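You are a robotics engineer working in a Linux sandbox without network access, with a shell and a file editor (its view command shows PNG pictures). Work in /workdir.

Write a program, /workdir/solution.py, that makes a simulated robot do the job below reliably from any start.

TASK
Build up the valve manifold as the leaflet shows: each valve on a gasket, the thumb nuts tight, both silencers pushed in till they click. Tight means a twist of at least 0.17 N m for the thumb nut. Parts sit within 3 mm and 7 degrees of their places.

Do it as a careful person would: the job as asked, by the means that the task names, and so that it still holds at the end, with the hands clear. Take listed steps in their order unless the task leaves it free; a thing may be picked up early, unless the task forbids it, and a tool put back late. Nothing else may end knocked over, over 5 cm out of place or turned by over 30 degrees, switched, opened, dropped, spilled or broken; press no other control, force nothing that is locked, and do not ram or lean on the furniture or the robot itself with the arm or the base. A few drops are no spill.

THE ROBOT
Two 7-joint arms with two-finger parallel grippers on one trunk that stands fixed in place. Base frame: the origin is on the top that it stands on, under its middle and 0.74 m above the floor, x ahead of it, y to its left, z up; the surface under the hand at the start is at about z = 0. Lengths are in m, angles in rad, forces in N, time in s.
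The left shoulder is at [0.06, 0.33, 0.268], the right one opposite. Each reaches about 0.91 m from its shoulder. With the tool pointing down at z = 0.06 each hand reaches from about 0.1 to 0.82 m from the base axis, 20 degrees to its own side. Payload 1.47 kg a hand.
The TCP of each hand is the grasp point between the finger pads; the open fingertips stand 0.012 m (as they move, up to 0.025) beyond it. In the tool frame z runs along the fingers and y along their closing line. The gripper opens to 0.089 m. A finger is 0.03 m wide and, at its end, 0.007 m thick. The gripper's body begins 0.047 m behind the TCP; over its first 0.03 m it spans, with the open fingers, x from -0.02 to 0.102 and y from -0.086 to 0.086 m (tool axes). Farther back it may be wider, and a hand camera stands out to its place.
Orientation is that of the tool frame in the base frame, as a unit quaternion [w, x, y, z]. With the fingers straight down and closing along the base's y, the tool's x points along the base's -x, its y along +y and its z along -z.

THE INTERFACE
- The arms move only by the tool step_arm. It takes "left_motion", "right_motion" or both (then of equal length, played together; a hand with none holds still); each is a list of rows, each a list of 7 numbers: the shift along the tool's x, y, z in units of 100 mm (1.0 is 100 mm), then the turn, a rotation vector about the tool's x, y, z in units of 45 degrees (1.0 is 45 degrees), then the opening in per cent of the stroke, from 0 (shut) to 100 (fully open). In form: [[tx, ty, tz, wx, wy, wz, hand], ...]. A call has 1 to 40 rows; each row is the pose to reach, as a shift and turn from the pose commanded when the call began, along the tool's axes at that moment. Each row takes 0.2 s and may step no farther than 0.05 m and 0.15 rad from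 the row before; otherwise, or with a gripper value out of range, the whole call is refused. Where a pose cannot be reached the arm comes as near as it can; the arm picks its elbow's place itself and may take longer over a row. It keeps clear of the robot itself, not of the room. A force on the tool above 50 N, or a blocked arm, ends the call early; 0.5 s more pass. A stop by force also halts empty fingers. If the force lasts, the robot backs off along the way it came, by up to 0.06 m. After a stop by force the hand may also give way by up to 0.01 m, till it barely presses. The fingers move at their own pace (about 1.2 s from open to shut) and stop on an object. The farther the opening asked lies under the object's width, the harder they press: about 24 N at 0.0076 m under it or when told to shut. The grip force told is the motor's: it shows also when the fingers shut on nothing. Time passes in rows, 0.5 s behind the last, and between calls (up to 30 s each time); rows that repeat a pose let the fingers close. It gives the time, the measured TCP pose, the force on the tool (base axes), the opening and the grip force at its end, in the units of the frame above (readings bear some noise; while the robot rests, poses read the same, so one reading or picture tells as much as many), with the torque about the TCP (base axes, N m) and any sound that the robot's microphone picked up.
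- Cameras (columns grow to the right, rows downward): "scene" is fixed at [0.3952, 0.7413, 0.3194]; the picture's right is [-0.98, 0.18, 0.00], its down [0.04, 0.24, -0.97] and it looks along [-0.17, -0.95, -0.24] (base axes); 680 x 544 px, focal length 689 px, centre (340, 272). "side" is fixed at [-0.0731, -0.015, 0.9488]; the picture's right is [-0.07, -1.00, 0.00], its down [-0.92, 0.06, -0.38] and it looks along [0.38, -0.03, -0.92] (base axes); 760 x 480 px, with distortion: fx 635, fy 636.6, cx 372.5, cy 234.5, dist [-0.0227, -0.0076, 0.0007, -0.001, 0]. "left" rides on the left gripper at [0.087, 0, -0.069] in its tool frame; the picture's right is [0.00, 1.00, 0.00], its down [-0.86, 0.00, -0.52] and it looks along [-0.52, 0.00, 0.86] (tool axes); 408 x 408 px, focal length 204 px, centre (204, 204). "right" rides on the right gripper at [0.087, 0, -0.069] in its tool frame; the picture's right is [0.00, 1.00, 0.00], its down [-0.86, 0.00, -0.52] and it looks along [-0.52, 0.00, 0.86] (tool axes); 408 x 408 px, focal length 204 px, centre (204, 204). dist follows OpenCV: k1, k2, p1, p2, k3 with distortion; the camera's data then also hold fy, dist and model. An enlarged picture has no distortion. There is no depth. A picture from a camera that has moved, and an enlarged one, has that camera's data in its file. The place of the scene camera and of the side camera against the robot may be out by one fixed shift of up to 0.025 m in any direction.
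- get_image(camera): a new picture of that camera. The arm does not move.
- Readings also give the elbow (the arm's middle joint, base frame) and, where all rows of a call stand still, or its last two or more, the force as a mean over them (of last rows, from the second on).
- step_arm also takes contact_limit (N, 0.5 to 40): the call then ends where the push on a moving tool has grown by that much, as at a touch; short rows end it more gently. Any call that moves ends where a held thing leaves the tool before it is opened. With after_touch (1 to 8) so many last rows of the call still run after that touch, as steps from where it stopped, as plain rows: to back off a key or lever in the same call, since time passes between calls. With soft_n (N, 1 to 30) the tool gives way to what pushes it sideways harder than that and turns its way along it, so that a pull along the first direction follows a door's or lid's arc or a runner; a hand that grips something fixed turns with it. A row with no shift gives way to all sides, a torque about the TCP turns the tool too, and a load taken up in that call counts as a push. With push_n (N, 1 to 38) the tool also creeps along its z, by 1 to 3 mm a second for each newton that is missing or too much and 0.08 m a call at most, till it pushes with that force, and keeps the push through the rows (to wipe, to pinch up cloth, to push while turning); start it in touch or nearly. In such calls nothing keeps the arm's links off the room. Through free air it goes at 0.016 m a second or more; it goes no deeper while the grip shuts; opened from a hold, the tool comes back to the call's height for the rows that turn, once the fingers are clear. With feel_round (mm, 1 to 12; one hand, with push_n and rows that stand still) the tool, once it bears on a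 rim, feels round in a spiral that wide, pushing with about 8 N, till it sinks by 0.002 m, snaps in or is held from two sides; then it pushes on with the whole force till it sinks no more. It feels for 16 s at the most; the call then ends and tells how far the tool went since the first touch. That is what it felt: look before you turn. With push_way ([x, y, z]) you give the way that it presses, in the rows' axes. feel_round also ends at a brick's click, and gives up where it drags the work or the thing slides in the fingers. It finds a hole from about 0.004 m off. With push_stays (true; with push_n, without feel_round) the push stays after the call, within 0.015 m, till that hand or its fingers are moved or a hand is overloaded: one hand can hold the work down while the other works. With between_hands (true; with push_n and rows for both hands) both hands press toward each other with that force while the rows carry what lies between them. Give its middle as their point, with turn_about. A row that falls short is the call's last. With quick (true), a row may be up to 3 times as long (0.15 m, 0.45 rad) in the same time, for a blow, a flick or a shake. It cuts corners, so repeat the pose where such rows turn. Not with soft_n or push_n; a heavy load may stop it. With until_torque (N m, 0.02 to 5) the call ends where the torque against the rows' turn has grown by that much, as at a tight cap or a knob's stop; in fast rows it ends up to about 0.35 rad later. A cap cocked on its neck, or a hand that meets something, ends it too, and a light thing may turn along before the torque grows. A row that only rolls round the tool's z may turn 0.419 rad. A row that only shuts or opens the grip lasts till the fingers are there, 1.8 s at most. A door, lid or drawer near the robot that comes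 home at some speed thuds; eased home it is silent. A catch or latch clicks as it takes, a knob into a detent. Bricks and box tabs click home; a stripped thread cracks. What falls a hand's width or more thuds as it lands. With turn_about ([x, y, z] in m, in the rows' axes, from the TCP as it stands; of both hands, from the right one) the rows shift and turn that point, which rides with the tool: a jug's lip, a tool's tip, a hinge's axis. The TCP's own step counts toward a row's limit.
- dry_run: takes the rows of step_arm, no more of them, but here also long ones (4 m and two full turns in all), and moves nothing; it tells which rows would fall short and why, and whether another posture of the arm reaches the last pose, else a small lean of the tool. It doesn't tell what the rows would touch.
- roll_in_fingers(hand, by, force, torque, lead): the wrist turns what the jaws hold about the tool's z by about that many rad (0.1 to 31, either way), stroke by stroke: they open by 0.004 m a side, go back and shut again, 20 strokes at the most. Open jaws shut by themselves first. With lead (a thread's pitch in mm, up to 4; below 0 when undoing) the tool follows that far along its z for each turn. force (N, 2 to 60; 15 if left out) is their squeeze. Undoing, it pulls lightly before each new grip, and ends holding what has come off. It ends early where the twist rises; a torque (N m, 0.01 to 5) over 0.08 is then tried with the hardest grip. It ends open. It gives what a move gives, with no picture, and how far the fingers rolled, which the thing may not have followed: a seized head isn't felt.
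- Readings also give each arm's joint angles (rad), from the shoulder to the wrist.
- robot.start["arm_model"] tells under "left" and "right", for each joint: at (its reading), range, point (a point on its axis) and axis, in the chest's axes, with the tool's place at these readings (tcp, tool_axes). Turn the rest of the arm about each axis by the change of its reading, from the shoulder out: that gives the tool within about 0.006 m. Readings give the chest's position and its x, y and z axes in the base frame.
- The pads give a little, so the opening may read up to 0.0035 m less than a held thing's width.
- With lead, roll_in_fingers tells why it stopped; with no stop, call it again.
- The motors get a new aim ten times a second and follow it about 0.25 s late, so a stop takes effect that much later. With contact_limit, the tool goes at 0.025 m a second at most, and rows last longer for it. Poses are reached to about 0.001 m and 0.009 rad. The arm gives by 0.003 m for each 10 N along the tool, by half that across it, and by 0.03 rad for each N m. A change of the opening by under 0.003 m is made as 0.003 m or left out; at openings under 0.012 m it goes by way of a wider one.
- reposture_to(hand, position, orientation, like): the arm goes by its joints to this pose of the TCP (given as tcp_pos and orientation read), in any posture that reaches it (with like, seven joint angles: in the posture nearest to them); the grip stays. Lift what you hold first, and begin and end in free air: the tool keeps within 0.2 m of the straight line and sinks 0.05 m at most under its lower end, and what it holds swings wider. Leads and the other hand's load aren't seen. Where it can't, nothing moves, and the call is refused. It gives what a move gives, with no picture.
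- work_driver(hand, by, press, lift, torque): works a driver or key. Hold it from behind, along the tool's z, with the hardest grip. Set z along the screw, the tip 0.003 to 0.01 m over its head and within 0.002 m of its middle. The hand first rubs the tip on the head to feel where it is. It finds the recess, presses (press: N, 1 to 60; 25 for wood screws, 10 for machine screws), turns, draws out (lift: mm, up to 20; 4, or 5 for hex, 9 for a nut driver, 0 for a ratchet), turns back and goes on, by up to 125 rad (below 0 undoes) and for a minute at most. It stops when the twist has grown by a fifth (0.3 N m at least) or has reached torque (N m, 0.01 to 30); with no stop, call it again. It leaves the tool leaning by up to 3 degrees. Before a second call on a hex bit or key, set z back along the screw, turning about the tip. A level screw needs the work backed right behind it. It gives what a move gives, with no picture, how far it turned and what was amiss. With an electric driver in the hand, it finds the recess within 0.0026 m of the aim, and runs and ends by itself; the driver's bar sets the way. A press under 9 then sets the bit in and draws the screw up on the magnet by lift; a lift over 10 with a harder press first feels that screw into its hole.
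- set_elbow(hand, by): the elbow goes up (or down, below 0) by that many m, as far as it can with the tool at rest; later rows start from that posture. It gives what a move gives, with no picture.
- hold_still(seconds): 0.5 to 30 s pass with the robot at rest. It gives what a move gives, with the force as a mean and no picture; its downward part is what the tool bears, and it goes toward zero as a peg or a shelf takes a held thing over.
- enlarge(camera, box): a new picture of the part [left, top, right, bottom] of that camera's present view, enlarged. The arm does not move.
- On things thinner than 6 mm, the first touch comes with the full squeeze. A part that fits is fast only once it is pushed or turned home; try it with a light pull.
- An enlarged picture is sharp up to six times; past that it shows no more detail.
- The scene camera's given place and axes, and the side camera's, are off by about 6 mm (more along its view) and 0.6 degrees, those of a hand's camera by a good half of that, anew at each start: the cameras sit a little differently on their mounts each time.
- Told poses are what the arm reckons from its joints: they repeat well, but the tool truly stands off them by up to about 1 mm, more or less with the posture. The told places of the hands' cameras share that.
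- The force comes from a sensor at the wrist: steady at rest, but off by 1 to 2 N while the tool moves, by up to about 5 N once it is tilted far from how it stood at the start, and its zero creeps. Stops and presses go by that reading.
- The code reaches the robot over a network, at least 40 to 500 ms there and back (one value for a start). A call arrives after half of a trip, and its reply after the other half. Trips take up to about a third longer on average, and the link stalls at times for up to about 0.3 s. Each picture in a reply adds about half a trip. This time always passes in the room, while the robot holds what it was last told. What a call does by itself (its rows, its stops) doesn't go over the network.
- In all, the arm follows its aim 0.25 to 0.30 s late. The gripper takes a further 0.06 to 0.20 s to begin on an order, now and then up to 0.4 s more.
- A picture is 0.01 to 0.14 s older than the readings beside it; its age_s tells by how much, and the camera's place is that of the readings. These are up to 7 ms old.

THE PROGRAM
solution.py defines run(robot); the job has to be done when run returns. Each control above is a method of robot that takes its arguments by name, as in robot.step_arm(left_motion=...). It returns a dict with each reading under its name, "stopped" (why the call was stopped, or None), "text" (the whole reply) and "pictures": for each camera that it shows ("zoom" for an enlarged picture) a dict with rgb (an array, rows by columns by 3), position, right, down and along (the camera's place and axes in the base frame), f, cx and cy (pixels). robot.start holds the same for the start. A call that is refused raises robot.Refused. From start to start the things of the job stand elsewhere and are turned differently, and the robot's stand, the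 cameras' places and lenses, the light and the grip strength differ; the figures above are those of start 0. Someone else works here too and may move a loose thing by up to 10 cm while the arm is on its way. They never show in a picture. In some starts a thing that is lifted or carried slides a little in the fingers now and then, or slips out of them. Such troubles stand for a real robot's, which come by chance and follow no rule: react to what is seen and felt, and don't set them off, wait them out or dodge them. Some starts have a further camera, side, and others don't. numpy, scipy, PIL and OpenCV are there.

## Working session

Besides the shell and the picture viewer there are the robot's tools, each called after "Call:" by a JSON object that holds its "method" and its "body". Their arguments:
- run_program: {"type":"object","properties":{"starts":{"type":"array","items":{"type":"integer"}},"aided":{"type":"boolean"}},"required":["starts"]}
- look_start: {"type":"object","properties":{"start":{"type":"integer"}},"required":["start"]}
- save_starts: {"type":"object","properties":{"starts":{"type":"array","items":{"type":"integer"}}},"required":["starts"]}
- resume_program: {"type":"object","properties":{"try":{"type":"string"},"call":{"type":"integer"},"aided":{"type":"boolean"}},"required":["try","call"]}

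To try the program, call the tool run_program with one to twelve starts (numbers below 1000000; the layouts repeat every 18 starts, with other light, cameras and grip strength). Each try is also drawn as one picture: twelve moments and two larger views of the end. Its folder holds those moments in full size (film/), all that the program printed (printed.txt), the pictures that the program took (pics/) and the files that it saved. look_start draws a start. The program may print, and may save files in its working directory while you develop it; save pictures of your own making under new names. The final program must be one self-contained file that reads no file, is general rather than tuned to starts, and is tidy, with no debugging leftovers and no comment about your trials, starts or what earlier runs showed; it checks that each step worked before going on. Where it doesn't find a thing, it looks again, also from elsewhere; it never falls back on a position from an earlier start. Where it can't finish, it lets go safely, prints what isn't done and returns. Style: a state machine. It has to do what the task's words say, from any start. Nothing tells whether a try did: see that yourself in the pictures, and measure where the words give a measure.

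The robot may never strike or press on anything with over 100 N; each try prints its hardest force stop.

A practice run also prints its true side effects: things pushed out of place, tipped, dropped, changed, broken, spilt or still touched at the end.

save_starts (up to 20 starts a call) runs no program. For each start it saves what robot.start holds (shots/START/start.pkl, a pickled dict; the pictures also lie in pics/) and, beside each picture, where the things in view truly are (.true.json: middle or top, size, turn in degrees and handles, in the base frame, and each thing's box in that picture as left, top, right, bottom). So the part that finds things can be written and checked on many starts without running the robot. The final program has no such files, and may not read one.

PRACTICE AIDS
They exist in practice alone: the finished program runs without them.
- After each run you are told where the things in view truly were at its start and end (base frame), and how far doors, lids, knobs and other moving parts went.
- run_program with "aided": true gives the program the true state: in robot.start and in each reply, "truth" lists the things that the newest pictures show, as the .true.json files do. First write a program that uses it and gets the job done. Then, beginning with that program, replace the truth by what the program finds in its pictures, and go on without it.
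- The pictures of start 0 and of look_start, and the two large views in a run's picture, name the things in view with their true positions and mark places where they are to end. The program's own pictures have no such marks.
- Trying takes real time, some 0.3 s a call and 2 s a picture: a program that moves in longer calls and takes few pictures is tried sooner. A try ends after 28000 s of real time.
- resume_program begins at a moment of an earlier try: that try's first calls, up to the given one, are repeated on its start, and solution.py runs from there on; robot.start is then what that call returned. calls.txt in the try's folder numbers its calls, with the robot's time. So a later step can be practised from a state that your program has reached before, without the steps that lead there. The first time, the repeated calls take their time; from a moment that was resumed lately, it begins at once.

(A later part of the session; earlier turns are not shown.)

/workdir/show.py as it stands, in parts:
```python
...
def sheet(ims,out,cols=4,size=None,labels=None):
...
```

```bash
cd /workdir; cat runs/005*/printed.txt
```

```text
t 1.8 err [ 0.1  0.  -0.5] [0. 0. 0.] F [-0.2, 0.1, 0.0] 0.0889 None
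t 2.6 err [-0.1 -0.1  0.5] [2. 0. 0.] F [0.1, -0.1, 0.4] 0.0889 None
t 3.4 err [-0.1 -0.1  0.4] [2. 0. 0.] F [0.3, -0.1, 0.2] 0.0889 None
t 4.2 err [-0.1 -0.1 -0.6] [-8.  2.  0.] F [0.0, 0.2, 0.2] 0.0889 None
t 5.0 err [ 0.5 -0.3  0.2] [2. 0. 0.] F [0.0, 0.1, 0.2] 0.0889 None
t 5.8 err [-0.5  0.9  0. ] [2. 0. 0.] F [-0.2, 0.1, 0.1] 0.0889 None
t 7.2 err [ 0.1 -0.3 -0.3] [2. 0. 0.] F [0.1, 0.2, 0.4] 0.0889 None
t 8.7 err [ 0.2 -0.3 -0.2] [0. 0. 0.] F [0.2, 0.3, 0.2] 0.0889 None
t 9.4 err [ 0.2 -0.3 -0.2] [0. 0. 0.] F [0.1, 0.2, 0.0] 0.0889 None
t 10.2 err [0.2 0.5 0.5] [0. 0. 0.] F [0.0, 0.0, 0.2] 0.0889 None
t 11.0 err [-0.3 -0.4  0.3] [2. 0. 0.] F [0.0, 0.1, -0.1] 0.0889 None
t 11.8 err [ 0.1  0.6 -0.2] [0. 2. 0.] F [-0.2, 0.4, 0.1] 0.0889 None
t 12.6 err [ 0.1 -0.7 -0.3] [2. 0. 0.] F [-0.1, 0.1, -0.1] 0.0889 None
t 15.2 err [-0.1  1.1  1.8] [-4. -6.  4.] F [-0.1, 0.3, 0.0] 0.0889 None
t 16.1 err [0.2 0.1 0.6] [-6.  4. -6.] F [0.0, 0.1, -0.1] 0.0889 None
t 16.9 err [-0.5  0.1 -0.5] [4. 2. 2.] F [-0.2, 0.1, -0.3] 0.0889 None
t 17.7 err [ 0.6 -0.1  0.6] [ 2. -8.  4.] F [0.0, 0.4, -0.3] 0.0889 None
t 19.3 err [-0.9 -0.8 -0.7] [-6.  4. -8.] F [0.0, 0.2, -0.3] 0.0889 None
t 20.1 err [ 0.3 -0.1  0.3] [4. 2. 4.] F [0.0, 0.4, 0.2] 0.0889 None
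t 21.5 err [-0.4  0.  -0.2] [2. 0. 2.] F [-0.2, 0.4, 0.0] 0.0889 None
t 22.9 err [ 0.6 -0.2 -0.1] [2. 0. 4.] F [-0.2, 0.3, 0.1] 0.0889 None
t 23.7 err [-0.7 -0.1 -0.1] [-6.  2. -6.] F [-0.3, 0.1, -0.2] 0.0889 None
t 24.7 err [0.6 0.9 0.4] [ 2. -4. -4.] F [0.2, 0.3, 0.1] 0.0889 None
t 25.6 err [-0.4 -1.2 -0.2] [ 2. -2.  8.] F [-0.1, 0.4, -0.3] 0.0889 None
t 26.4 err [-0.1  0.2 -0.3] [ 2. -2. -2.] F [0.1, 0.2, -0.2] 0.0889 None
t 27.2 err [0.3 0.4 0.5] [-6.  8. -2.] F [0.1, 0.1, 0.2] 0.0889 None
t 29.4 err [ 0.3 -0.6  0.1] [ 0. -6. -4.] F [-0.1, 0.0, -0.1] 0.0 None
t 30.2 err [-0.9  0.3 -0.1] [-2.  2.  6.] F [-0.2, 0.2, 0.1] 0.0 None
t 31.0 err [0.9 0.1 0.5] [ 8.  0. -4.] F [-0.3, 0.0, -0.1] 0.0 None
t 34.5 err [ 0.7  0.5 17.2] [ 0.  2. -4.] F [0.1, 0.1, 0.5] 0.0 stopped in row 15 (left hand): the force on the tool changed by as much as was asked; the commanded pose now lies on the row's line, as far along as the tool got
[0.3037, 0.0355, 0.0572]
[0.3036, 0.0356, 0.0572] [0.07, -0.04, 0.57]
t 36.5 err [-0.4  0.4  0.1] [ 2. -4.  6.] F [-0.3, 0.3, 0.2] 0.0 None
t 38.5 err [-0.2 -1.2 -0.3] [-4.  0. -4.] F [0.1, 0.5, 0.3] 0.0269 None
t 39.3 err [-0.6 -0.1  0.5] [-4. -2. -4.] F [0.0, 0.2, -0.1] 0.0269 None
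t 40.3 err [ 0.   0.3 -0.3] [8. 2. 6.] F [0.0, 0.1, 0.1] 0.0269 None
t 43.7 err [ 0.7  0.  17.8] [8. 0. 6.] F [-0.3, 0.4, 0.5] 0.0269 stopped in row 14 (left hand): the force on the tool changed by as much as was asked; the commanded pose now lies on the row's line, as far along as the tool got
[0.3037, 0.01, 0.0578]
[0.3037, 0.0099, 0.0578] [-0.1, 0.35, 0.37]
t 45.8 err [0.1 1.4 0.3] [-4.  0. -4.] F [0.1, 0.2, 0.1] 0.0269 None
t 47.8 err [ 0.2 -0.2 -0.6] [-4.  2. -4.] F [-0.3, 0.1, -0.1] 0.0448 None
t 48.6 err [-0.1 -0.1  0.8] [-4.  0.  4.] F [0.0, 0.1, 0.1] 0.0448 None
t 49.6 err [-0.6  0.  -0.5] [ 4. -2.  6.] F [-0.1, 0.1, -0.1] 0.0448 None
t 53.5 err [-0.6 -0.1 16.6] [ 6.  0. -4.] F [-0.3, 0.9, 0.8] 0.0448 stopped in row 17 (left hand): the force on the tool changed by as much as was asked; the commanded pose now lies on the row's line, as far along as the tool got
[0.3024, 0.0099, 0.0566]
[0.3024, 0.0098, 0.0567] [-0.15, 0.67, 0.66]
t 55.5 err [0.2 0.8 0.1] [-2.  2. -4.] F [0.2, 0.3, -0.1] 0.0448 None
t 57.5 err [0.1 0.  0.1] [-2.  2.  8.] F [0.0, 0.2, -0.1] 0.0889 None
t 58.5 err [ 1.5 -4.4  7. ] [-18.  -8.  -8.] F [-3.6, -0.5, 12.9] 0.0899 None
t 59.8 err [ 1.5 -4.4 36.8] [-32.  -8. -10.] F [-0.3, 1.8, 1.8] 0.0892 stopped in row 4 (left hand): the force on the tool changed by as much as was asked; the commanded pose now lies on the row's line, as far along as the tool got
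[0.3045, 0.0106, 0.0768]
[0.3045, 0.0105, 0.0769] [-0.35, 1.83, 1.63]
t 61.6 err [-0.5 -0.5  0.2] [ 2. -2.  2.] F [-0.1, 0.1, 0.3] 0.0889 None
time_s: 60.8
left_tcp_pos: [0.3045, 0.0105, 0.0769]
left_orientation: [0.004, 0.005, 1.0, -0.014]
left_wrist_force: [-0.5, 1.8, 1.4]
left_mean force: [-0.35, 1.83, 1.63]
left_ft_torque: [-0.13, -0.02, -0.01]
left_grip_width: 0.0892
left_grasp_force: 0.0
left_joint angles: [0.867, 0.03, 0.045, 2.508, 0.017, 0.578, -2.251]
left_elbow: [0.0981, 0.2818, 0.559]
right_tcp_pos: [0.3773, -0.2692, 0.3663]
right_orientation: [0.001, 0.001, 1.0, 0.0]
right_wrist_force: [-0.2, 0.0, -0.2]
right_mean force: [-0.23, 0.05, -0.08]
right_ft_torque: [-0.01, -0.02, -0.01]
right_grip_width: 0.0889
right_grasp_force: 0.0
right_joint angles: [1.286, -0.771, -0.684, 2.094, -0.461, 1.679, -2.436]
right_elbow: [0.0428, -0.5068, 0.5071]
chest position: [-0.0, -0.0001, 0.2681]
chest axes: [[1.0, 0.0, 0.0], [0.0, 1.0, 0.0], [0.0, 0.0, 1.0]]
25.04059910774231
```

```bash
cd /workdir; cat > solution.py <<'EOF'
import numpy as np, pickle, os, sys, time
from scipy.spatial.transform import Rotation as Rot
np.set_printoptions(precision=2,suppress=True,linewidth=150)
def Rq(q): return Rot.from_quat([q[1],q[2],q[3],q[0]])
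def run(robot):
    st=dict(robot.start); h='left'; out=open('o.txt','w')
    cmd=[np.array(st[h+'_tcp_pos']),Rq([0,0,1,0])]
    def goto(p,R,grip=100,hold=0,step=0.04,**kw):
        p0,R0=cmd
        d=R0.inv().apply(np.array(p)-p0); w=(R0.inv()*R).as_rotvec()
        n=int(max(np.linalg.norm(d)/step,np.linalg.norm(w)/0.13))+1
        rows=[list(d*10*(i+1)/n)+list(w/(np.pi/4)*(i+1)/n)+[grip] for i in range(n)]
        rows+=[rows[-1]]*hold
        q0=np.array(st[h+'_joint angles'])
        r=robot.step_arm(**{h+'_motion':rows},**kw); st.update(r); cmd[:]=np.array(p),R
        print('d',(np.array(p)-p0)*1e3,'err',(np.array(st[h+'_tcp_pos'])-p)*1e3,(Rq(st[h+'_orientation'])*R.inv()).as_rotvec()*1e3,'dq',np.round((np.array(st[h+'_joint angles'])-q0)*1e3).astype(int),file=out)
        return r
    D=Rq([0,0,1,0]); p=np.array([0.3,-0.04,0.13])
    goto(p,D)
    for i in range(2): goto(p,D)
    for i in range(6): p=p+[0.0002,0,0]; goto(p,D)
    for i in range(6): p=p-[0.0002,0,0]; goto(p,D)
    for i in range(8): p=p-[0,0,0.002]; goto(p,D)
    for i in range(3):
        goto(p+[0,0,.02],D); goto(p,D)
    for i in range(2):
        goto(p+[0,0,.02],D,step=.002); goto(p,D,step=.002)
    for i in range(2):
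        goto(p+[0,0,.02],D,step=.002,hold=8); goto(p,D,step=.002,hold=8)
    for i in range(4): p=p+[0,0.001,0]; goto(p,D)
    for i in range(4): p=p-[0,0.001,0]; goto(p,D)
    out.close()
EOF
```

```text
(no output)
```

Call:
{"method": "run_program", "body": {"starts": [0], "aided": true}}

```text
start 0: the program ran to its end; ended at 58 s after 45 calls; force stops 0; side effects: none; picture: runs/006_start0/film.png
truly, at the start (base frame, m): valve gasket middle [0.268, 0.276, 0.019], turned -90.0 degrees; solenoid valve middle [0.367, 0.168, 0.019], turned -90.0 degrees; valve gasket middle [0.268, 0.222, 0.019], turned -90.0 degrees; solenoid valve middle [0.367, 0.276, 0.019], turned -90.0 degrees; valve gasket middle [0.268, 0.168, 0.019], turned -90.0 degrees; solenoid valve middle [0.367, 0.222, 0.019], turned -90.0 degrees; thumb nut middle [0.261, -0.252, 0.013], turned 91.0 degrees; thumb nut middle [0.287, -0.29, 0.013], turned -3.0 degrees; thumb nut middle [0.263, -0.36, 0.013], turned 91.0 degrees; silencer middle [0.331, -0.275, 0.033], turned 91.0 degrees; silencer middle [0.332, -0.335, 0.033], turned 91.0 degrees; leaflet middle [0.538, -0.04, 0.133], turned -90.0 degrees; valve manifold middle [0.303, -0.04, 0.038], turned -90.0 degrees; grey valve tray middle [0.323, 0.222, 0.009], turned -90.0 degrees; yellow parts tray middle [0.297, -0.306, 0.011], turned -89.0 degrees
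truly, at the end (base frame, m): valve gasket middle [0.268, 0.276, 0.019], turned -90.0 degrees; solenoid valve middle [0.367, 0.168, 0.019], turned -90.0 degrees; valve gasket middle [0.268, 0.222, 0.019], turned -90.0 degrees; solenoid valve middle [0.367, 0.276, 0.019], turned -90.0 degrees; valve gasket middle [0.268, 0.168, 0.019], turned -90.0 degrees; solenoid valve middle [0.367, 0.222, 0.019], turned -90.0 degrees; thumb nut middle [0.261, -0.252, 0.013], turned 91.0 degrees; thumb nut middle [0.287, -0.29, 0.013], turned -3.0 degrees; thumb nut middle [0.263, -0.36, 0.013], turned 91.0 degrees; silencer middle [0.331, -0.275, 0.033], turned 91.0 degrees; silencer middle [0.332, -0.335, 0.033], turned 91.0 degrees; valve manifold middle [0.303, -0.04, 0.038], turned -90.0 degrees; leaflet middle [0.538, -0.04, 0.133], turned -90.0 degrees; grey valve tray middle [0.323, 0.222, 0.009], turned -90.0 degrees; yellow parts tray middle [0.297, -0.306, 0.011], turned -89.0 degrees
```

```bash
cd /workdir; cat runs/006*/o.txt
```

```text
d [ -79.4 -136.8 -174.7] err [ 0.1 -0.2 -0.1] [4. 0. 0.] dq [ 131  332  205  182   55 -506  316]
d [0. 0. 0.] err [ 0.   0.1 -0.3] [2. 0. 0.] dq [ 0 -2  0  3  1 -3 -2]
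d [0. 0. 0.] err [ 0.   0.  -0.3] [2. 0. 0.] dq [0 0 0 0 0 0 0]
d [0.2 0.  0. ] err [-0.2  0.  -0.3] [2. 0. 0.] dq [0 0 0 0 0 0 0]
d [0.2 0.  0. ] err [-0.4  0.  -0.3] [2. 0. 0.] dq [0 0 0 0 0 0 0]
d [0.2 0.  0. ] err [ 0.2 -0.1 -0.1] [2. 0. 0.] dq [-2  2 -1 -2  0  0 -2]
d [0.2 0.  0. ] err [ 0.  -0.1 -0.2] [2. 0. 0.] dq [0 0 0 0 0 0 0]
d [0.2 0.  0. ] err [-0.2 -0.1 -0.1] [2. 0. 0.] dq [0 0 0 0 0 0 0]
d [0.2 0.  0. ] err [-0.4 -0.1 -0.1] [2. 0. 0.] dq [0 0 0 0 0 0 0]
d [-0.2  0.   0. ] err [-0.2 -0.1 -0.1] [2. 0. 0.] dq [0 0 0 0 0 0 0]
d [-0.2  0.   0. ] err [ 0.  -0.1 -0.1] [2. 0. 0.] dq [0 0 0 0 0 0 0]
d [-0.2  0.   0. ] err [ 0.2 -0.1 -0.1] [2. 0. 0.] dq [0 0 0 0 0 0 0]
d [-0.2  0.   0. ] err [ 0.4 -0.1 -0.1] [2. 0. 0.] dq [0 0 0 0 0 0 0]
d [-0.2  0.   0. ] err [-0.3  0.  -0.3] [2. 0. 0.] dq [ 2 -2  1  2  0  0  2]
d [-0.2  0.   0. ] err [-0.1  0.  -0.3] [0. 0. 0.] dq [0 0 0 0 0 0 0]
d [ 0.  0. -2.] err [ 0.1 -0.1 -0.4] [2. 0. 0.] dq [-2  5  0  2  0 -6  0]
d [ 0.  0. -2.] err [ 0.3 -0.2 -0.2] [2. 0. 0.] dq [ 0  4  0  2  0 -7  0]
d [ 0.  0. -2.] err [ 0.2 -0.3 -0.4] [2. 0. 0.] dq [ 0  5  0  1  0 -5  0]
d [ 0.  0. -2.] err [ 0.1 -0.2 -0.6] [2. 0. 0.] dq [ 0  3  2  2  0 -7  0]
d [ 0.  0. -2.] err [ 0.2 -0.1  0.3] [2. 0. 0.] dq [ 0  2  0  2  0 -3  0]
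d [ 0.  0. -2.] err [ 0.   0.2 -0.2] [2. 0. 0.] dq [ 0  4  0  3  0 -7  0]
d [ 0.  0. -2.] err [ 0.1  0.1 -0.4] [2. 0. 0.] dq [-1  3  0  4  0 -7  0]
d [ 0.  0. -2.] err [ 0.   0.4 -0.5] [2. 0. 0.] dq [ 0  5  0  2  0 -7  0]
d [ 0.  0. 20.] err [-0.1  0.4 -0.7] [0. 0. 0.] dq [ -4 -38   4 -20   0  57   0]
d [  0.   0. -20.] err [0.2 0.2 0. ] [2. 0. 0.] dq [ -3  37   3  18  -1 -54   2]
d [ 0.  0. 20.] err [ 0.   0.3 -0.3] [0. 0. 0.] dq [ -4 -39   4 -18   1  56  -2]
d [  0.   0. -20.] err [-0.2  0.2 -0.1] [2. 0. 0.] dq [ -2  39   3  20  -1 -58   2]
d [ 0.  0. 20.] err [-0.3  0.6  0. ] [0. 0. 0.] dq [ -3 -39   4 -20   1  58  -2]
d [  0.   0. -20.] err [ 0.1 -0.1 -0.4] [2. 0. 0.] dq [ -4  40   1  18  -1 -58   2]
d [ 0.  0. 20.] err [-0.2  0.4  0.4] [0. 0. 0.] dq [ -3 -40   4 -18   1  60  -2]
d [  0.   0. -20.] err [0.  0.1 0. ] [2. 0. 0.] dq [ -4  39   3  20  -3 -58   2]
d [ 0.  0. 20.] err [-0.3  0.4 -0.3] [0. 0. 0.] dq [ -1 -39   4 -20   2  56  -2]
d [  0.   0. -20.] err [-0.1  0.3  0.1] [2. 0. 0.] dq [ -4  39   2  20  -2 -58   3]
d [ 0.  0. 20.] err [-0.3  0.4 -0.4] [2. 0. 0.] dq [ -3 -37   3 -20   2  58  -1]
d [  0.   0. -20.] err [ 0.  -0.1  0. ] [0. 0. 0.] dq [ -2  38   4  18  -4 -58   1]
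d [ 0.  0. 20.] err [-0.3  0.4 -0.4] [2. 0. 0.] dq [ -4 -38   3 -18   4  58  -1]
d [  0.   0. -20.] err [ 0.1 -0.2 -0.2] [0. 0. 0.] dq [ -3  38   2  18  -4 -58   1]
d [0. 1. 0.] err [ 0.4  0.1 -0.4] [2. 0. 0.] dq [ 0 -1  0  3  0  0 -1]
d [0. 1. 0.] err [ 0.5  0.1 -0.2] [0. 0. 0.] dq [-2 -2  0  2  0 -1 -2]
d [0. 1. 0.] err [-0.5  0.  -0.1] [0. 0. 0.] dq [ 0 -5  0  7  2  0  0]
d [0. 1. 0.] err [-0.1  0.  -0.2] [0. 0. 0.] dq [-2 -2 -2  2  0 -2 -2]
d [ 0. -1.  0.] err [-0.3  0.  -0.3] [2. 0. 0.] dq [ 2  2  2 -4 -2  2  2]
d [ 0. -1.  0.] err [ 0.5 -0.2 -0.3] [2. 0. 0.] dq [ 0  5  0 -5  0  0  0]
d [ 0. -1.  0.] err [ 0.2 -0.3 -0.1] [0. 0. 0.] dq [ 0  2  2 -2  0  1  2]
d [ 0. -1.  0.] err [-0.1 -0.3 -0.4] [0. 0. 0.] dq [ 2  1  0 -3  0  0  3]
```

```bash
mkdir -p /workdir/src && cd /workdir/src && cat > a_core.py <<'EOF'
"""Builds the valve manifold: gaskets, valves, thumb nuts, silencers.

Each hand calibrates its camera on the port pattern of the manifold. Parts are
found by colour and shape, measured by fitting edge models to enlarged
pictures (where they lie, in the fingers and in place), and seated by feel.
"""
import itertools
from enum import Enum, auto

import cv2
import numpy as np
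from scipy.optimize import least_squares
from scipy.spatial.transform import Rotation

MM = 1e-3
DEG = np.pi / 180


class Trouble(Exception):
    """A step did not work out."""


# ------------------------------------------------------------------ poses (4 x 4)

def pose(rotation=np.eye(3), position=(0, 0, 0)):
    T = np.eye(4)
    T[:3, :3], T[:3, 3] = rotation, position
    return T


def shift(x=0.0, y=0.0, z=0.0):
    return pose(position=(x, y, z))


def turn(x=0.0, y=0.0, z=0.0):
    return pose(Rotation.from_rotvec([x, y, z]).as_matrix())


def nudge(v):
    """The pose of a shift v[:3] and a rotation vector v[3:]."""
    return pose(Rotation.from_rotvec(v[3:6]).as_matrix(), v[:3])


def as_vector(T):
    return np.r_[T[:3, 3], Rotation.from_matrix(T[:3, :3]).as_rotvec()]


def inv(T):
    return pose(T[:3, :3].T, -T[:3, :3].T @ T[:3, 3])


def place(T, points):
    return np.asarray(points, float) @ T[:3, :3].T + T[:3, 3]


def heading(T):
    return np.arctan2(T[1, 0], T[0, 0])


def lean(T):
    """The angle between the pose's z axis and the vertical."""
    return np.arccos(np.clip(T[2, 2], -1, 1))


def wrap(angle):
    return (angle + np.pi) % (2 * np.pi) - np.pi


def unit(v):
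    return v / (np.linalg.norm(v, axis=-1, keepdims=True) + 1e-12)


def flat(x, y, z, yaw=0.0):
    return shift(x, y, z) @ turn(z=yaw)


def raised(T, by):
    return shift(z=by) @ T


DOWN = turn(y=np.pi)


def tool_pose(position, yaw=0.0, tilt=0.0):
    """Fingers down, looking along yaw; a tilt above 0 brings the camera over the fingers."""
    return flat(*position, yaw) @ DOWN @ turn(y=tilt)


# ------------------------------------------------------------------ the gripper

STROKE = 0.0889
FINGER_HALF_WIDTH = 15 * MM
LENS_F, LENS_SIZE = 204.3, 408
LENS_MOUNT = pose(np.array([[0, -0.855, -0.5186], [1, 0, 0], [0, -0.5186, 0.855]]), (0.087, 0, -0.07))


def fingertip(opening):
    """How far the fingertips stand beyond the TCP; they swing on 55 mm links."""
    return np.sqrt(0.055 ** 2 - (0.0355 - (STROKE - opening) / 2) ** 2) - 0.030


def gripper_boxes(opening):
    """Fingers and body as (low corner, high corner) in the tool frame."""
    inner, tip, half = opening / 2, fingertip(opening), FINGER_HALF_WIDTH
    boxes = [((-0.02, -0.086, -0.2), (0.045, 0.086, -0.047))]
    for side in (-1, 1):
        for thick, low, high in ((0.008, tip - 0.008, tip), (0.012, tip - 0.04, tip - 0.008), (0.04, -0.05, tip - 0.04)):
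            y = sorted((side * inner, side * (inner + thick)))
            boxes.append(((-half, y[0], low), (half, y[1], high)))
    return boxes


# ------------------------------------------------------------------ pictures

class View:
    """One picture of a hand camera, with the corrected place of that camera."""

    def __init__(self, picture, correction, tool, opening):
        self.rgb = picture["rgb"].astype(np.float32)
        self.f, self.centre = picture["f"], np.array([picture["cx"], picture["cy"]])
        axes = Rotation.from_matrix(np.stack([picture["right"], picture["down"], picture["along"]], 1))
        self.told = pose(axes.as_matrix(), picture["position"])
        self.camera = self.told @ correction
        self.tool = tool
        self.screens = [(tool, box) for box in gripper_boxes(opening)]

    @property
    def eye(self):
        return self.camera[:3, 3]

    def depth(self, points):
        return (np.asarray(points) - self.eye) @ self.camera[:3, 2]

    def project(self, points):
        local = place(inv(self.camera), points)
        return self.centre + self.f * local[..., :2] / np.maximum(local[..., 2:], 1e-3)

    def on_level(self, pixels, z):
        """Where the rays of these pixels meet the level z."""
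        xy = (np.asarray(pixels, float) - self.centre) / self.f
        rays = np.concatenate([xy, np.ones_like(xy[..., :1])], -1) @ self.camera[:3, :3].T
        return self.eye + rays * (z - self.eye[2]) / np.minimum(rays[..., 2:], -0.05)

    def sees(self, points, margin=0.5 * MM):
        """Which points are in the picture and not behind the gripper or another screen."""
        points = np.asarray(points, float)
        pixels = self.project(points)
        seen = np.all((pixels > 2) & (pixels < np.array(self.rgb.shape[1::-1]) - 2), -1) & (self.depth(points) > 0.01)
        for frame, (low, high) in self.screens:
            eye = place(inv(frame), self.eye)
            ray = place(inv(frame), points) - eye + 1e-12
            a, b = (np.array(low) - margin - eye) / ray, (np.array(high) + margin - eye) / ray
            enter, leave = np.minimum(a, b).max(-1), np.maximum(a, b).min(-1)
            seen &= ~((enter < leave) & (enter < 1) & (leave > 0))
        return seen

    def at(self, pixels, image=None):
        """The values of the picture, or of an image of its size, at these pixels."""
        image = self.rgb if image is None else image
        grid = (np.asarray(pixels) - 0.5).astype(np.float32)
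        rows = grid.reshape(-1, grid.shape[-2], 2)
        values = cv2.remap(image, rows[..., 0], rows[..., 1], cv2.INTER_LINEAR, borderMode=cv2.BORDER_REPLICATE)
        return values.reshape(grid.shape[:-1] + image.shape[2:])


class Hand:
    """One arm with its gripper and camera. Moves are given as poses in the base frame."""

    def __init__(self, robot, name, readings):
        self.robot, self.name, self.readings = robot, name, readings
        self.side = 1 if name == "left" else -1
        self.correction = np.eye(4)
        self.opening = self.width
        self.aim, self.samples = self.tcp, 1

    def reading(self, what):
        return self.readings[f"{self.name}_{what}"]

    @property
    def tcp(self):
        w, x, y, z = self.reading("orientation")
        return pose(Rotation.from_quat([x, y, z, w]).as_matrix(), self.reading("tcp_pos"))

    @property
    def width(self):
        return self.reading("grip_width")

    @property
    def joints(self):
        return np.array(self.reading("joint angles"))

    def call(self, control, **arguments):
        try:
            reply = getattr(self.robot, control)(**arguments)
        except self.robot.Refused as refusal:
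            raise Trouble(f"{control} was refused: {refusal}") from None
        self.readings.update({key: value for key, value in reply.items() if key != "pictures"})
        return reply

    def resync(self):
        """After a call that moves the commanded pose by itself, it is taken from the readings."""
        self.aim, self.samples = self.tcp, 1

    def rows_to(self, targets, step, spin):
        """Rows along straight lines through the targets, as poses."""
        poses, last = [], self.aim
        for target in targets:
            way = as_vector(inv(last) @ target)
            count = int(max(np.linalg.norm(way[:3]) / step, np.linalg.norm(way[3:]) / spin) + 0.999) or 1
            poses += [last @ nudge(way * (i + 1) / count) for i in range(count)]
            last = target
        return poses

    def row(self, target):
        way = as_vector(inv(self.aim) @ target)
        return [*(way[:3] * 10), *(way[3:] / (np.pi / 4)), float(np.clip(100 * self.opening / STROKE, 0, 100))]

    def play(self, poses, **options):
        """Plays the poses as rows. Gives the reply of the last call made."""
        for first in range(0, len(poses), 40):
            part = poses[first:first + 40]
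            reply = self.call("step_arm", **{f"{self.name}_motion": [self.row(T) for T in part]}, **options)
            if reply["stopped"] or "push_n" in options or "soft_n" in options:
                self.resync()
                break
            self.aim = part[-1]
        return reply

    def go(self, *targets, step=0.035, spin=0.14):
        """Moves through free air."""
        reply = self.play(self.rows_to(targets, step, spin))
        if reply["stopped"]:
            raise Trouble(f"the {self.name} hand was {reply['stopped']}")
        error = as_vector(inv(self.aim) @ self.tcp)
        if np.linalg.norm(error[:3]) > 5 * MM or np.linalg.norm(error[3:]) > 3 * DEG:
            self.resync()
            raise Trouble(f"the {self.name} hand fell short of its pose")
        # The joints stop in small steps around the commanded pose, so the readings' mean tells it.
        self.samples = min(self.samples + 1, 6)
        self.aim = self.aim @ nudge(error / self.samples)

    def feel(self, target, force, step=2 * MM):
        """Moves toward the target until the push has grown by force. Tells whether it touched."""
        return bool(self.play(self.rows_to([target], step, 0.05), contact_limit=force)["stopped"])

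    def grip(self, opening):
        self.opening = opening
        self.play([self.aim])

    def force(self):
        return np.array(self.call("hold_still", seconds=0.5)[f"{self.name}_mean force"])

    def look(self, point=None, radius=None):
        """A picture of the hand's camera, enlarged to a ball around the point if one is given."""
        if point is None:
            picture = self.call("get_image", camera=self.name)["pictures"][self.name]
        else:
            x, y, z = place(inv(self.tcp @ LENS_MOUNT @ self.correction), point)
            z = max(z, 0.02)
            half = int(np.clip(LENS_F * radius * np.hypot(z, np.hypot(x, y)) / z ** 2, LENS_SIZE / 12, LENS_SIZE / 2))
            u, v = (int(np.clip(LENS_SIZE / 2 + LENS_F * c / z, half, LENS_SIZE - half)) for c in (x, y))
            picture = self.call("enlarge", camera=self.name, box=[u - half, v - half, u + half, v + half])["pictures"]["zoom"]
        return View(picture, self.correction, self.tcp, self.width)


# ------------------------------------------------------------------ edge models

def edges(points, along, across, sign):
    """Edge samples as rows: point, direction of the edge, way to its dark side, 1 if that side is known."""
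    points = np.asarray(points, float)
    return np.c_[points, np.broadcast_to(along, points.shape), np.broadcast_to(across, points.shape), np.full(len(points), sign)]


def ring(x, y, z, radius, dark=None, count=16, arc=(0, 2 * np.pi)):
    """A level circle, in mm; dark is "in", "out" or None."""
    a = arc[0] + (np.arange(count) + 0.5) / count * (arc[1] - arc[0])
    out = np.c_[np.cos(a), np.sin(a), np.zeros(count)]
    return edges((np.array([x, y, z]) + radius * out) * MM, np.cross([0, 0, 1], out), -out if dark == "in" else out, dark is not None)


def line(start, end, dark=(0, 0, 0), spacing=2.5):
    """A straight edge, in mm; dark is the way to its dark side."""
    start, end = np.array(start, float), np.array(end, float)
    count = max(2, int(np.linalg.norm(end - start) / spacing))
    points = start + (end - start) * ((np.arange(count) + 0.5) / count)[:, None]
    return edges(points * MM, unit(end - start), dark, any(dark))


def frame(x0, x1, y, z, dark=1):
    """A level rectangle, in mm, dark outside (1), inside (-1) or either (0)."""
    return np.vstack([line((x0, -y, z), (x1, -y, z), (0, -dark, 0)), line((x0, y, z), (x1, y, z), (0, dark, 0)),
                      line((x0, -y, z), (x0, y, z), (-dark, 0, 0)), line((x1, -y, z), (x1, y, z), (dark, 0, 0))])


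def find_edges(view, channel, samples, T, reach):
    """Seeks each visible sample's edge across its image. Gives samples, normals, pixels found and contrasts."""
    samples = samples[view.sees(place(T, samples[:, :3]))]
    if not len(samples):
        return samples, np.zeros((0, 2)), np.zeros((0, 2)), np.zeros(0)
    points = place(T, samples[:, :3])
    pixels = view.project(points)
    along = unit(view.project(points + 1e-4 * samples[:, 3:6] @ T[:3, :3].T) - pixels)
    across = view.project(points + 1e-4 * samples[:, 6:9] @ T[:3, :3].T) - pixels
    normals = along[:, ::-1] * [1, -1]
    normals *= np.where(np.sum(normals * across, 1) < 0, -1, 1)[:, None]
    span = max(reach * view.f / np.median(view.depth(points)), 2.5)
    offsets = np.linspace(-span, span, 25)
    gap = max(1.0, span / 12)
    smooth = cv2.GaussianBlur(view.rgb, (0, 0), 0.8 * gap)
    probes = pixels[:, None] + offsets[:, None] * normals[:, None]
    drop = sum(view.at(probes - gap * normals[:, None] + k * along[:, None], smooth)
               - view.at(probes + gap * normals[:, None] + k * along[:, None], smooth) for k in (-1.5, 0, 1.5)) / 3
    strength = np.where(samples[:, 9:] > 0, drop @ channel, np.linalg.norm(drop, axis=2) / np.sqrt(3))
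    peak = (strength[:, 1:-1] >= strength[:, :-2]) & (strength[:, 1:-1] > strength[:, 2:])
    best = 1 + np.argmax(np.where(peak, strength[:, 1:-1], 0) * (1 - 0.6 * (offsets[1:-1] / span) ** 2), 1)
    rows = np.arange(len(best))
    before, top, after = (strength[rows, best + k] for k in (-1, 0, 1))
    fine = np.clip(0.5 * (before - after) / np.minimum(before - 2 * top + after, -1e-6), -0.5, 0.5)
    found = pixels + (offsets[best] + fine * (offsets[1] - offsets[0]))[:, None] * normals
    return samples, normals, found, np.where(peak[rows, best - 1], top, 0)


def fit_edges(views, model, channel, guess, slack, reaches=(3, 2, 1, 0.6), faint=3.0):
    """Moves the guessed pose until the model's edges lie on those in the views.

    model gives the edge samples for an eye in the part's frame. slack is how far the guess may be
    out, along (mm) and about (degrees) the part's axes. Gives the pose and the share of edges found.
    """
    slack = np.array(slack) * np.repeat([MM, DEG], 3) + 1e-7
    v = np.zeros(6)

    def misses(v, matches):
        T = guess @ nudge(v)
        return np.concatenate([np.sum((view.project(place(T, s[:, :3])) - found) * normals, 1)
                               * view.depth(place(T, s[:, :3])) / view.f for view, (s, normals, found, _) in matches])

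    for reach in reaches:
        T = guess @ nudge(v)
        matches = [(view, find_edges(view, channel, model(place(inv(T), view.eye)), T, reach * MM)) for view in views]
        contrast = np.concatenate([match[3] for _, match in matches])
        if np.sum(contrast > faint) < 10:
            return T, 0.0
        trust = np.clip(contrast / faint - 0.7, 0, 1)
        for width in np.array([0.6, 0.3, 0.2, 0.2]) * reach * MM:
            miss = misses(v, matches)
            slopes = np.stack([(misses(v + 1e-5 * e, matches) - miss) / 1e-5 for e in np.eye(6)], 1)
            weights = trust / (1 + (miss / width) ** 2) ** 2 / (2 * width) ** 2
            v = v - np.linalg.solve(slopes.T @ (weights[:, None] * slopes) + np.diag(slack ** -2),
                                    slopes.T @ (weights * miss) + v / slack ** 2)
    return guess @ nudge(v), float(np.mean((contrast > faint) & (np.abs(misses(v, matches)) < 0.5 * reaches[-1] * MM)))


GREY = np.full(3, 1 / 3)
EOF
cat > b_manifold.py <<'EOF'


# ------------------------------------------------------------------ the manifold
# Its frame: origin at the foot of the middle stud, x away from the fittings, y toward station 1.

MANIFOLD_TOP = 33.5 * MM
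STATIONS = (50, 0, -50)
EXHAUSTS = (103, -103)
STUD_HEIGHT = 42 * MM
STATION_PORTS = [(x, y) for x in (-11, 11, 21) for y in (-5, 5)]
PORTS = np.array([(x, y + station, 0) for station in STATIONS for x, y in STATION_PORTS]) * MM


def port_spots(view):
    """The pixels of round black spots that have the size of the manifold's ports."""
    grey = cv2.GaussianBlur(view.rgb.mean(2), (0, 0), 0.6)
    scale = view.f / max(view.eye[2] - MANIFOLD_TOP, 0.05)
    around = cv2.medianBlur(grey.astype(np.uint8), 2 * int(7 * MM * scale) + 3)
    dark = cv2.resize(grey - 0.58 * around, None, fx=3, fy=3, interpolation=cv2.INTER_CUBIC) < 0
    spots = []
    for outline in cv2.findContours(dark.astype(np.uint8), cv2.RETR_LIST, cv2.CHAIN_APPROX_NONE)[0]:
        if not 12 < len(outline) < 600:
            continue
        rim = view.on_level((outline[:, 0] + 0.5) / 3, MANIFOLD_TOP)[:, :2]
        middle = rim.mean(0)
        a, b, c = np.linalg.lstsq(np.c_[2 * (rim - middle), np.ones(len(rim))], np.sum((rim - middle) ** 2, 1), rcond=None)[0]
        radii = np.linalg.norm(rim - middle - (a, b), axis=1)
        if 1.5 * MM < radii.mean() < 2.5 * MM and radii.std() < 0.1 * MM + 0.1 / scale:
            spots.append(view.project(np.r_[middle + (a, b), MANIFOLD_TOP]))
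    return np.reshape(spots, (-1, 2))


def match_ports(spots, near=None):
    """Lays the port pattern on spots (x, y). Gives the manifold's pose and (spot, port) pairs, or None."""
    best = (8, None)
    spots, ports = spots[:, 0] + 1j * spots[:, 1], PORTS[:, 0] + 1j * PORTS[:, 1]
    for i, j in itertools.permutations(range(len(spots)), 2):
        span = spots[j] - spots[i]
        for pitch in (6, 12):
            if abs(abs(span) / abs(ports[pitch] - ports[0]) - 1) > 0.04:
                continue
            factor = span / (ports[pitch] - ports[0])
            for k in range(len(ports) - pitch):
                origin = spots[i] - factor * ports[k]
                if near is not None and abs(origin - complex(*near[:2, 3])) > 15 * MM:
                    continue
                gaps = np.abs(spots[:, None] - origin - factor * ports)
                hits = gaps.min(1) < 1.2 * MM
                worth = hits.sum() - gaps.min(1)[hits].mean() / (2 * MM)
                if worth > best[0]:
                    pairs = np.c_[np.flatnonzero(hits), gaps.argmin(1)[hits]]
                    best = (worth, (flat(origin.real, origin.imag, MANIFOLD_TOP, np.angle(factor)), pairs))
    return best[1]


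def sight_ports(view, near=None):
    """The manifold's rough pose in this view, with the pixels of the ports seen and their places on it."""
    pixels = port_spots(view)
    match = match_ports(view.on_level(pixels, MANIFOLD_TOP), near)
    return match and (match[0], pixels[match[1][:, 0]], PORTS[match[1][:, 1]])


def solve_camera(sightings, rough):
    """The camera's offset from its told place and the manifold's pose, from (view, pixels, ports) sightings."""
    def manifold(x):
        return rough @ nudge(x[6:])

    def misses(x):
        rows = [x[:3] / (4 * MM), x[3:6] / (0.5 * DEG), [x[8] / (1 * MM)], x[9:11] / (0.15 * DEG)]
        for view, pixels, ports in sightings:
            view.camera = view.told @ nudge(x[:6])
            points = place(manifold(x), ports)
            rows.append((view.on_level(pixels, points[:, 2:]) - points)[:, :2].ravel() / (0.4 * MM))
        return np.concatenate(rows)

    solution = least_squares(misses, np.zeros(12), x_scale=1e-3, loss="soft_l1", f_scale=1.5)
    return nudge(solution.x[:6]), manifold(solution.x), np.std(misses(solution.x)[9:]) * 0.4 * MM
EOF
cat > ../dev.py <<'EOF'
import glob, pickle, time, sys, os
sys.path.insert(0,'/workdir')
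_src=''.join(open(f).read() for f in sorted(glob.glob('/workdir/src/*.py')))
open('/tmp/_sol_%d.py'%os.getpid(),'w').write(_src)
exec(compile(_src,'/tmp/_sol_%d.py'%os.getpid(),'exec'))
np.set_printoptions(precision=2,suppress=True,linewidth=170)
def vec(T):
    v=as_vector(T); return np.r_[v[:3]*1e3,v[3:]/DEG]
def overlay(view,samples,T,k=2,im=None,col=(0,255,255)):
    if im is None: im=cv2.resize(view.rgb.clip(0,255).astype(np.uint8),None,fx=k,fy=k,interpolation=cv2.INTER_CUBIC)
    if callable(samples): samples=samples(place(inv(T),view.eye))
    P=place(T,samples[:,:3]); s=view.sees(P)
    for u,ok in zip(view.project(P)*k-0.5,s):
        if abs(u).max()<1e4: cv2.circle(im,(int(round(u[0]*16)),int(round(u[1]*16))),16,col if ok else (255,0,255),-1,cv2.LINE_AA,4)
    return im
def pack(v): 
    d=dict(v.__dict__); d['rgb']=d['rgb'].astype(np.uint8); return d
def unpack(d):
    v=View.__new__(View); v.__dict__.update(d); v.rgb=v.rgb.astype(np.float32); return v
EOF
cd /workdir; cat > exp1.py <<'EOF'
import sys; sys.path.insert(0,'/workdir')
from dev import *
LOG=[]; OUT=open('o.txt','a')
def P(*a): print(*a,file=OUT,flush=True)
def keep(tag,v,**k): LOG.append(dict(tag=tag,view=pack(v),**k)); return v
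def yaw_path(h,p,y0,y1,tilt=0):
    p0=h.aim[:3,3]; n=int(abs(y1-y0)/1.5)+1
    return [tool_pose(p0+(np.array(p)-p0)*(i+1)/n,y0+(y1-y0)*(i+1)/n,tilt*(i+1)/n) for i in range(n)]
def calibrate(h):
    h.go(tool_pose((0.31,-0.04+h.side*0.02,0.25),0,20*DEG))
    v=keep('find',h.look((0.29,-0.04,0.033),0.17))
    M=sight_ports(v)[0]; P(vec(M))
    S=[];y0=0
    for yaw,tilt,off in[(0,25,(0.01,0,0.11)),(85,0,(0,0,0.1)),(170,0,(-0.01,0,0.1)),(60,-25,(0,0,0.1)),(0,-30,(0,0,0.09)),(0,0,(0,0.05,0.09)),(0,0,(0,-0.05,0.09))]:
        y=heading(M)+h.side*yaw*DEG
        h.go(*yaw_path(h,place(M,off),y0,y,tilt*DEG)); y0=y
        v=keep('cal',h.look(M[:3,3],0.062)); s=sight_ports(v,M)
        P(yaw,tilt,s and len(s[1]),h.joints)
        if s: S.append((v,*s[1:]))
    h.correction,M,rms=solve_camera(S,M)
    P(h.name,'corr',vec(h.correction),'M',vec(M),rms*1e3)
    for v,px,po in S:
        W=place(M,po); e=(v.on_level(px,W[:,2:])-W)[:,:2]*1e3; P(e.mean(0),e.std(0))
    return M
EOF
cat > solution.py <<'EOF'
exec(open('/workdir/exp1.py').read())
def run(robot):
    rd={k:v for k,v in robot.start.items() if k!='pictures'}
    L,R=Hand(robot,'left',rd),Hand(robot,'right',rd)
    try:
        L.go(tool_pose((0.3,0.3,0.3)))
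        MR=calibrate(R); R.go(tool_pose((0.3,-0.33,0.25)))
        ML=calibrate(L)
        pickle.dump((L.correction,R.correction,ML,MR),open('cal.pkl','wb'))
        L.go(tool_pose((0.3,0.222,0.15)))
        keep('over',L.look((0.31,0.222,0.02),0.12))
        L.opening=0.045
        L.go(tool_pose((0.268,0.168,0.09)))
        keep('gasket',L.look((0.268,0.168,0.02),0.04))
        L.go(tool_pose((0.356,0.168,0.1)))
        keep('valve',L.look((0.36,0.168,0.03),0.05))
        L.go(tool_pose((0.33,0.222,0.16),0,25*DEG))
        keep('valve',L.look((0.36,0.222,0.03),0.05))
        L.go(tool_pose((0.3,0.222,0.15)))
    finally:
        pickle.dump(LOG,open('log.pkl','wb'))
EOF
```

```text
(no output)
```

Call:
{"method": "run_program", "body": {"starts": [0], "aided": true}}

```text
start 0: the program ran to its end; ended at 51 s after 43 calls; force stops 0; side effects: none; picture: runs/007_start0/film.png
truly, at the start (base frame, m): valve gasket middle [0.268, 0.276, 0.019], turned -90.0 degrees; solenoid valve middle [0.367, 0.168, 0.019], turned -90.0 degrees; valve gasket middle [0.268, 0.222, 0.019], turned -90.0 degrees; solenoid valve middle [0.367, 0.276, 0.019], turned -90.0 degrees; valve gasket middle [0.268, 0.168, 0.019], turned -90.0 degrees; solenoid valve middle [0.367, 0.222, 0.019], turned -90.0 degrees; thumb nut middle [0.261, -0.252, 0.013], turned 91.0 degrees; thumb nut middle [0.287, -0.29, 0.013], turned -3.0 degrees; thumb nut middle [0.263, -0.36, 0.013], turned 91.0 degrees; silencer middle [0.331, -0.275, 0.033], turned 91.0 degrees; silencer middle [0.332, -0.335, 0.033], turned 91.0 degrees; leaflet middle [0.538, -0.04, 0.133], turned -90.0 degrees; valve manifold middle [0.303, -0.04, 0.038], turned -90.0 degrees; grey valve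 tray middle [0.323, 0.222, 0.009], turned -90.0 degrees; yellow parts tray middle [0.297, -0.306, 0.011], turned -89.0 degrees
truly, at the end (base frame, m): valve gasket middle [0.268, 0.276, 0.019], turned -90.0 degrees; solenoid valve middle [0.367, 0.168, 0.019], turned -90.0 degrees; valve gasket middle [0.268, 0.222, 0.019], turned -90.0 degrees; solenoid valve middle [0.367, 0.276, 0.019], turned -90.0 degrees; valve gasket middle [0.268, 0.168, 0.019], turned -90.0 degrees; solenoid valve middle [0.367, 0.222, 0.019], turned -90.0 degrees; thumb nut middle [0.261, -0.252, 0.013], turned 91.0 degrees; thumb nut middle [0.287, -0.29, 0.013], turned -3.0 degrees; thumb nut middle [0.263, -0.36, 0.013], turned 91.0 degrees; silencer middle [0.331, -0.275, 0.033], turned 91.0 degrees; silencer middle [0.332, -0.335, 0.033], turned 91.0 degrees; grey valve tray middle [0.323, 0.222, 0.009], turned -90.0 degrees; yellow parts tray middle [0.297, -0.306, 0.011], turned -89.0 degrees; orange t-shirt middle [0.302, 0.491, 0.04], its own corners (two of the hem, then the upper outer ends) [[0.346, 0.432, 0.006], [0.298, 0.468, 0.005], [0.308, 0.59, 0.005], [0.385, 0.452, 0.005]], the middle of its top edge [0.295, 0.516, 0.061], 17% lying open; valve manifold middle [0.303, -0.04, 0.038], turned -90.0 degrees; shirt basket middle [0.3, 0.495, 0.025], turned -90.0 degrees
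```

```bash
cd /workdir; cat runs/007*/o.txt; tail -3 runs/007*/calls.txt
```

```text
[305.06 -43.46  33.5    0.     0.    -0.13]
0 25 17 [ 1.58  0.14 -0.92  2.18  0.39  1.27 -2.69]
85 0 17 [ 1.48 -0.21 -0.61  2.52 -0.17  0.8  -0.66]
170 0 13 [ 1.31 -0.21 -0.42  2.54 -0.12  0.8   0.81]
60 -25 16 [ 1.4  -0.01 -0.34  2.34 -0.42  1.08 -0.78]
0 -30 11 [ 1.46 -0.28 -0.45  2.71 -1.04  0.66 -1.29]
0 0 15 [ 1.64 -0.03 -0.69  2.39 -0.02  0.77 -2.18]
0 0 14 [ 1.5  -0.37 -0.75  2.64 -0.35  0.8  -2.11]
right corr [ 3.7  -2.56 -3.24 -0.35  0.05 -0.06] M [303.42 -39.81  34.53   0.04  -0.    -0.15] 0.22528555921473128
[-0.32  0.3 ] [0.16 0.14]
[-0.24 -0.14] [0.08 0.06]
[ 0.08 -0.01] [0.08 0.15]
[0.18 0.17] [0.09 0.03]
[-0.18 -0.1 ] [0.11 0.08]
[ 0.17 -0.21] [0.03 0.04]
[ 0.31 -0.04] [0.04 0.11]
[307.79 -41.75  33.5    0.     0.     0.15]
0 25 16 [ 0.92  0.27 -0.11  1.95  0.36  1.26 -2.5 ]
85 0 18 [ 1.08  0.05 -0.1   2.28  0.01  0.81 -0.68]
170 0 14 [ 1.09  0.04 -0.09  2.29  0.    0.81  0.83]
60 -25 16 [ 1.19  0.23 -0.04  2.04 -0.37  1.16 -0.75]
0 -30 11 [ 1.14 -0.01 -0.01  2.45 -0.85  0.64 -1.32]
0 0 15 [ 1.07 -0.05 -0.16  2.43 -0.01  0.77 -2.22]
0 0 14 [ 1.2   0.2  -0.16  2.11  0.04  0.84 -2.13]
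left corr [ 3.09 -4.24 -7.39  0.11 -0.12  0.25] M [303.2  -39.36  33.77   0.12   0.    -0.14] 0.17220656643899723
[-0.15  0.22] [0.02 0.01]
[0.3  0.15] [0.09 0.05]
[-0.16 -0.24] [0.08 0.14]
[ 0.03 -0.13] [0.04 0.07]
[-0.02  0.09] [0.02 0.09]
[-0.08  0.04] [0.03 0.06]
[ 0.05 -0.18] [0.03 0.08]
41 49.3 s step_arm
42 49.4 s enlarge
43 50.8 s step_arm
```

```bash
cd /workdir/src && cat > c_parts.py <<'EOF'


# ------------------------------------------------------------------ the parts
# Their frames: origin in the middle of the underside (of gasket and valve: under the stud hole),
# z up as built in, x away from the pin hole.

GASKET_THICK, VALVE_HEIGHT, NUT_HEIGHT, SILENCER_LENGTH = 3 * MM, 28 * MM, 16 * MM, 51 * MM
CHROMA = {"red": np.array([1, -0.7, -0.3]), "blue": np.array([-0.8, -0.2, 1]),
          "green": np.array([-0.7, 1, -0.3]), "yellow": np.array([0.6, 0.4, -1])}


def block(low, high, eye):
    """The edges of a coloured block (in mm) that the eye sees; beyond its outline there is less colour."""
    limits, found = np.array([low, high], float), []
    for a, b, c in ((0, 1, 2), (1, 2, 0), (2, 0, 1)):
        for i, j in itertools.product((0, 1), repeat=2):
            ways = [np.eye(3)[axis] * (2 * end - 1) for axis, end in ((a, i), (b, j))]
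            start, end = limits.copy()
            start[[a, b]] = end[[a, b]] = limits[i, a], limits[j, b]
            facing = [unit(eye / MM - (start + end) / 2) @ way for way in ways]
            if max(facing) > 0.15 and min(facing) < 0.02:
                found.append(line(start, end, ways[np.argmin(facing)]))
            elif min(facing) > 0.15:
                found.append(line(start, end))
    return np.vstack(found)


def gasket_model(eye):
    holes = [(0, 0, 3.3), (-22, 0, 2.8)] + [(x, y, 2) for x, y in STATION_PORTS]
    return np.vstack([block((-32, -13, 0), (32, 13, 3), eye)] + [ring(x, y, 3, r, "in", 12) for x, y, r in holes])


def valve_model(eye):
    body = block((-32, -13, 0), (32, 13, 28), eye)
    hidden = (body[:, 0] > 31.9 * MM) & (body[:, 2] < 27.9 * MM) & (eye[0] > 32 * MM)
    return np.vstack([body[~hidden], ring(0, 0, 28, 3.5, "in", 20), ring(-22, 0, 28, 3, "in", 20), frame(14, 30.5, 10, 28, -1)])
EOF
cd /workdir; cat > t1.py <<'EOF'
from dev import *; from show import *
L=pickle.load(open('runs/007_start0/log.pkl','rb'))
V=[unpack(l['view']) for l in L[-4:]]
ims=[]
for v,m,c,g in[(V[1],gasket_model,'red',flat(.268,.168,.017)),(V[0],gasket_model,'red',flat(.268,.168,.017)),(V[2],valve_model,'blue',flat(.356,.168,.005)),(V[3],valve_model,'green',flat(.356,.222,.005)),(V[0],valve_model,'yellow',flat(.356,.276,.005))]:
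    t=time.time();T,s=fit_edges([v],m,CHROMA[c],g,(4,4,3,3,3,5)); print(vec(T),s,time.time()-t)
    ims.append(overlay(v,m,T))
sheet([ims[0],ims[2],ims[3]],'v/a.png',3,size=680)
EOF
python3 t1.py
```

```text
[267.56 168.28  19.37  -0.34   0.41  -0.23] 1.0 0.028717041015625
[268.35 168.65  17.57  -1.41  -0.19  -0.05] 0.7431693989071039 0.021391868591308594
[356.3  168.3    5.22   0.03  -0.1   -0.2 ] 0.9882352941176471 0.02087855339050293
[356.78 222.72   4.6    0.08   0.04  -0.12] 0.9588235294117647 0.020343780517578125
[357.86 277.77   3.62   0.49  -0.13   0.42] 0.6941176470588235 0.021479129791259766
```

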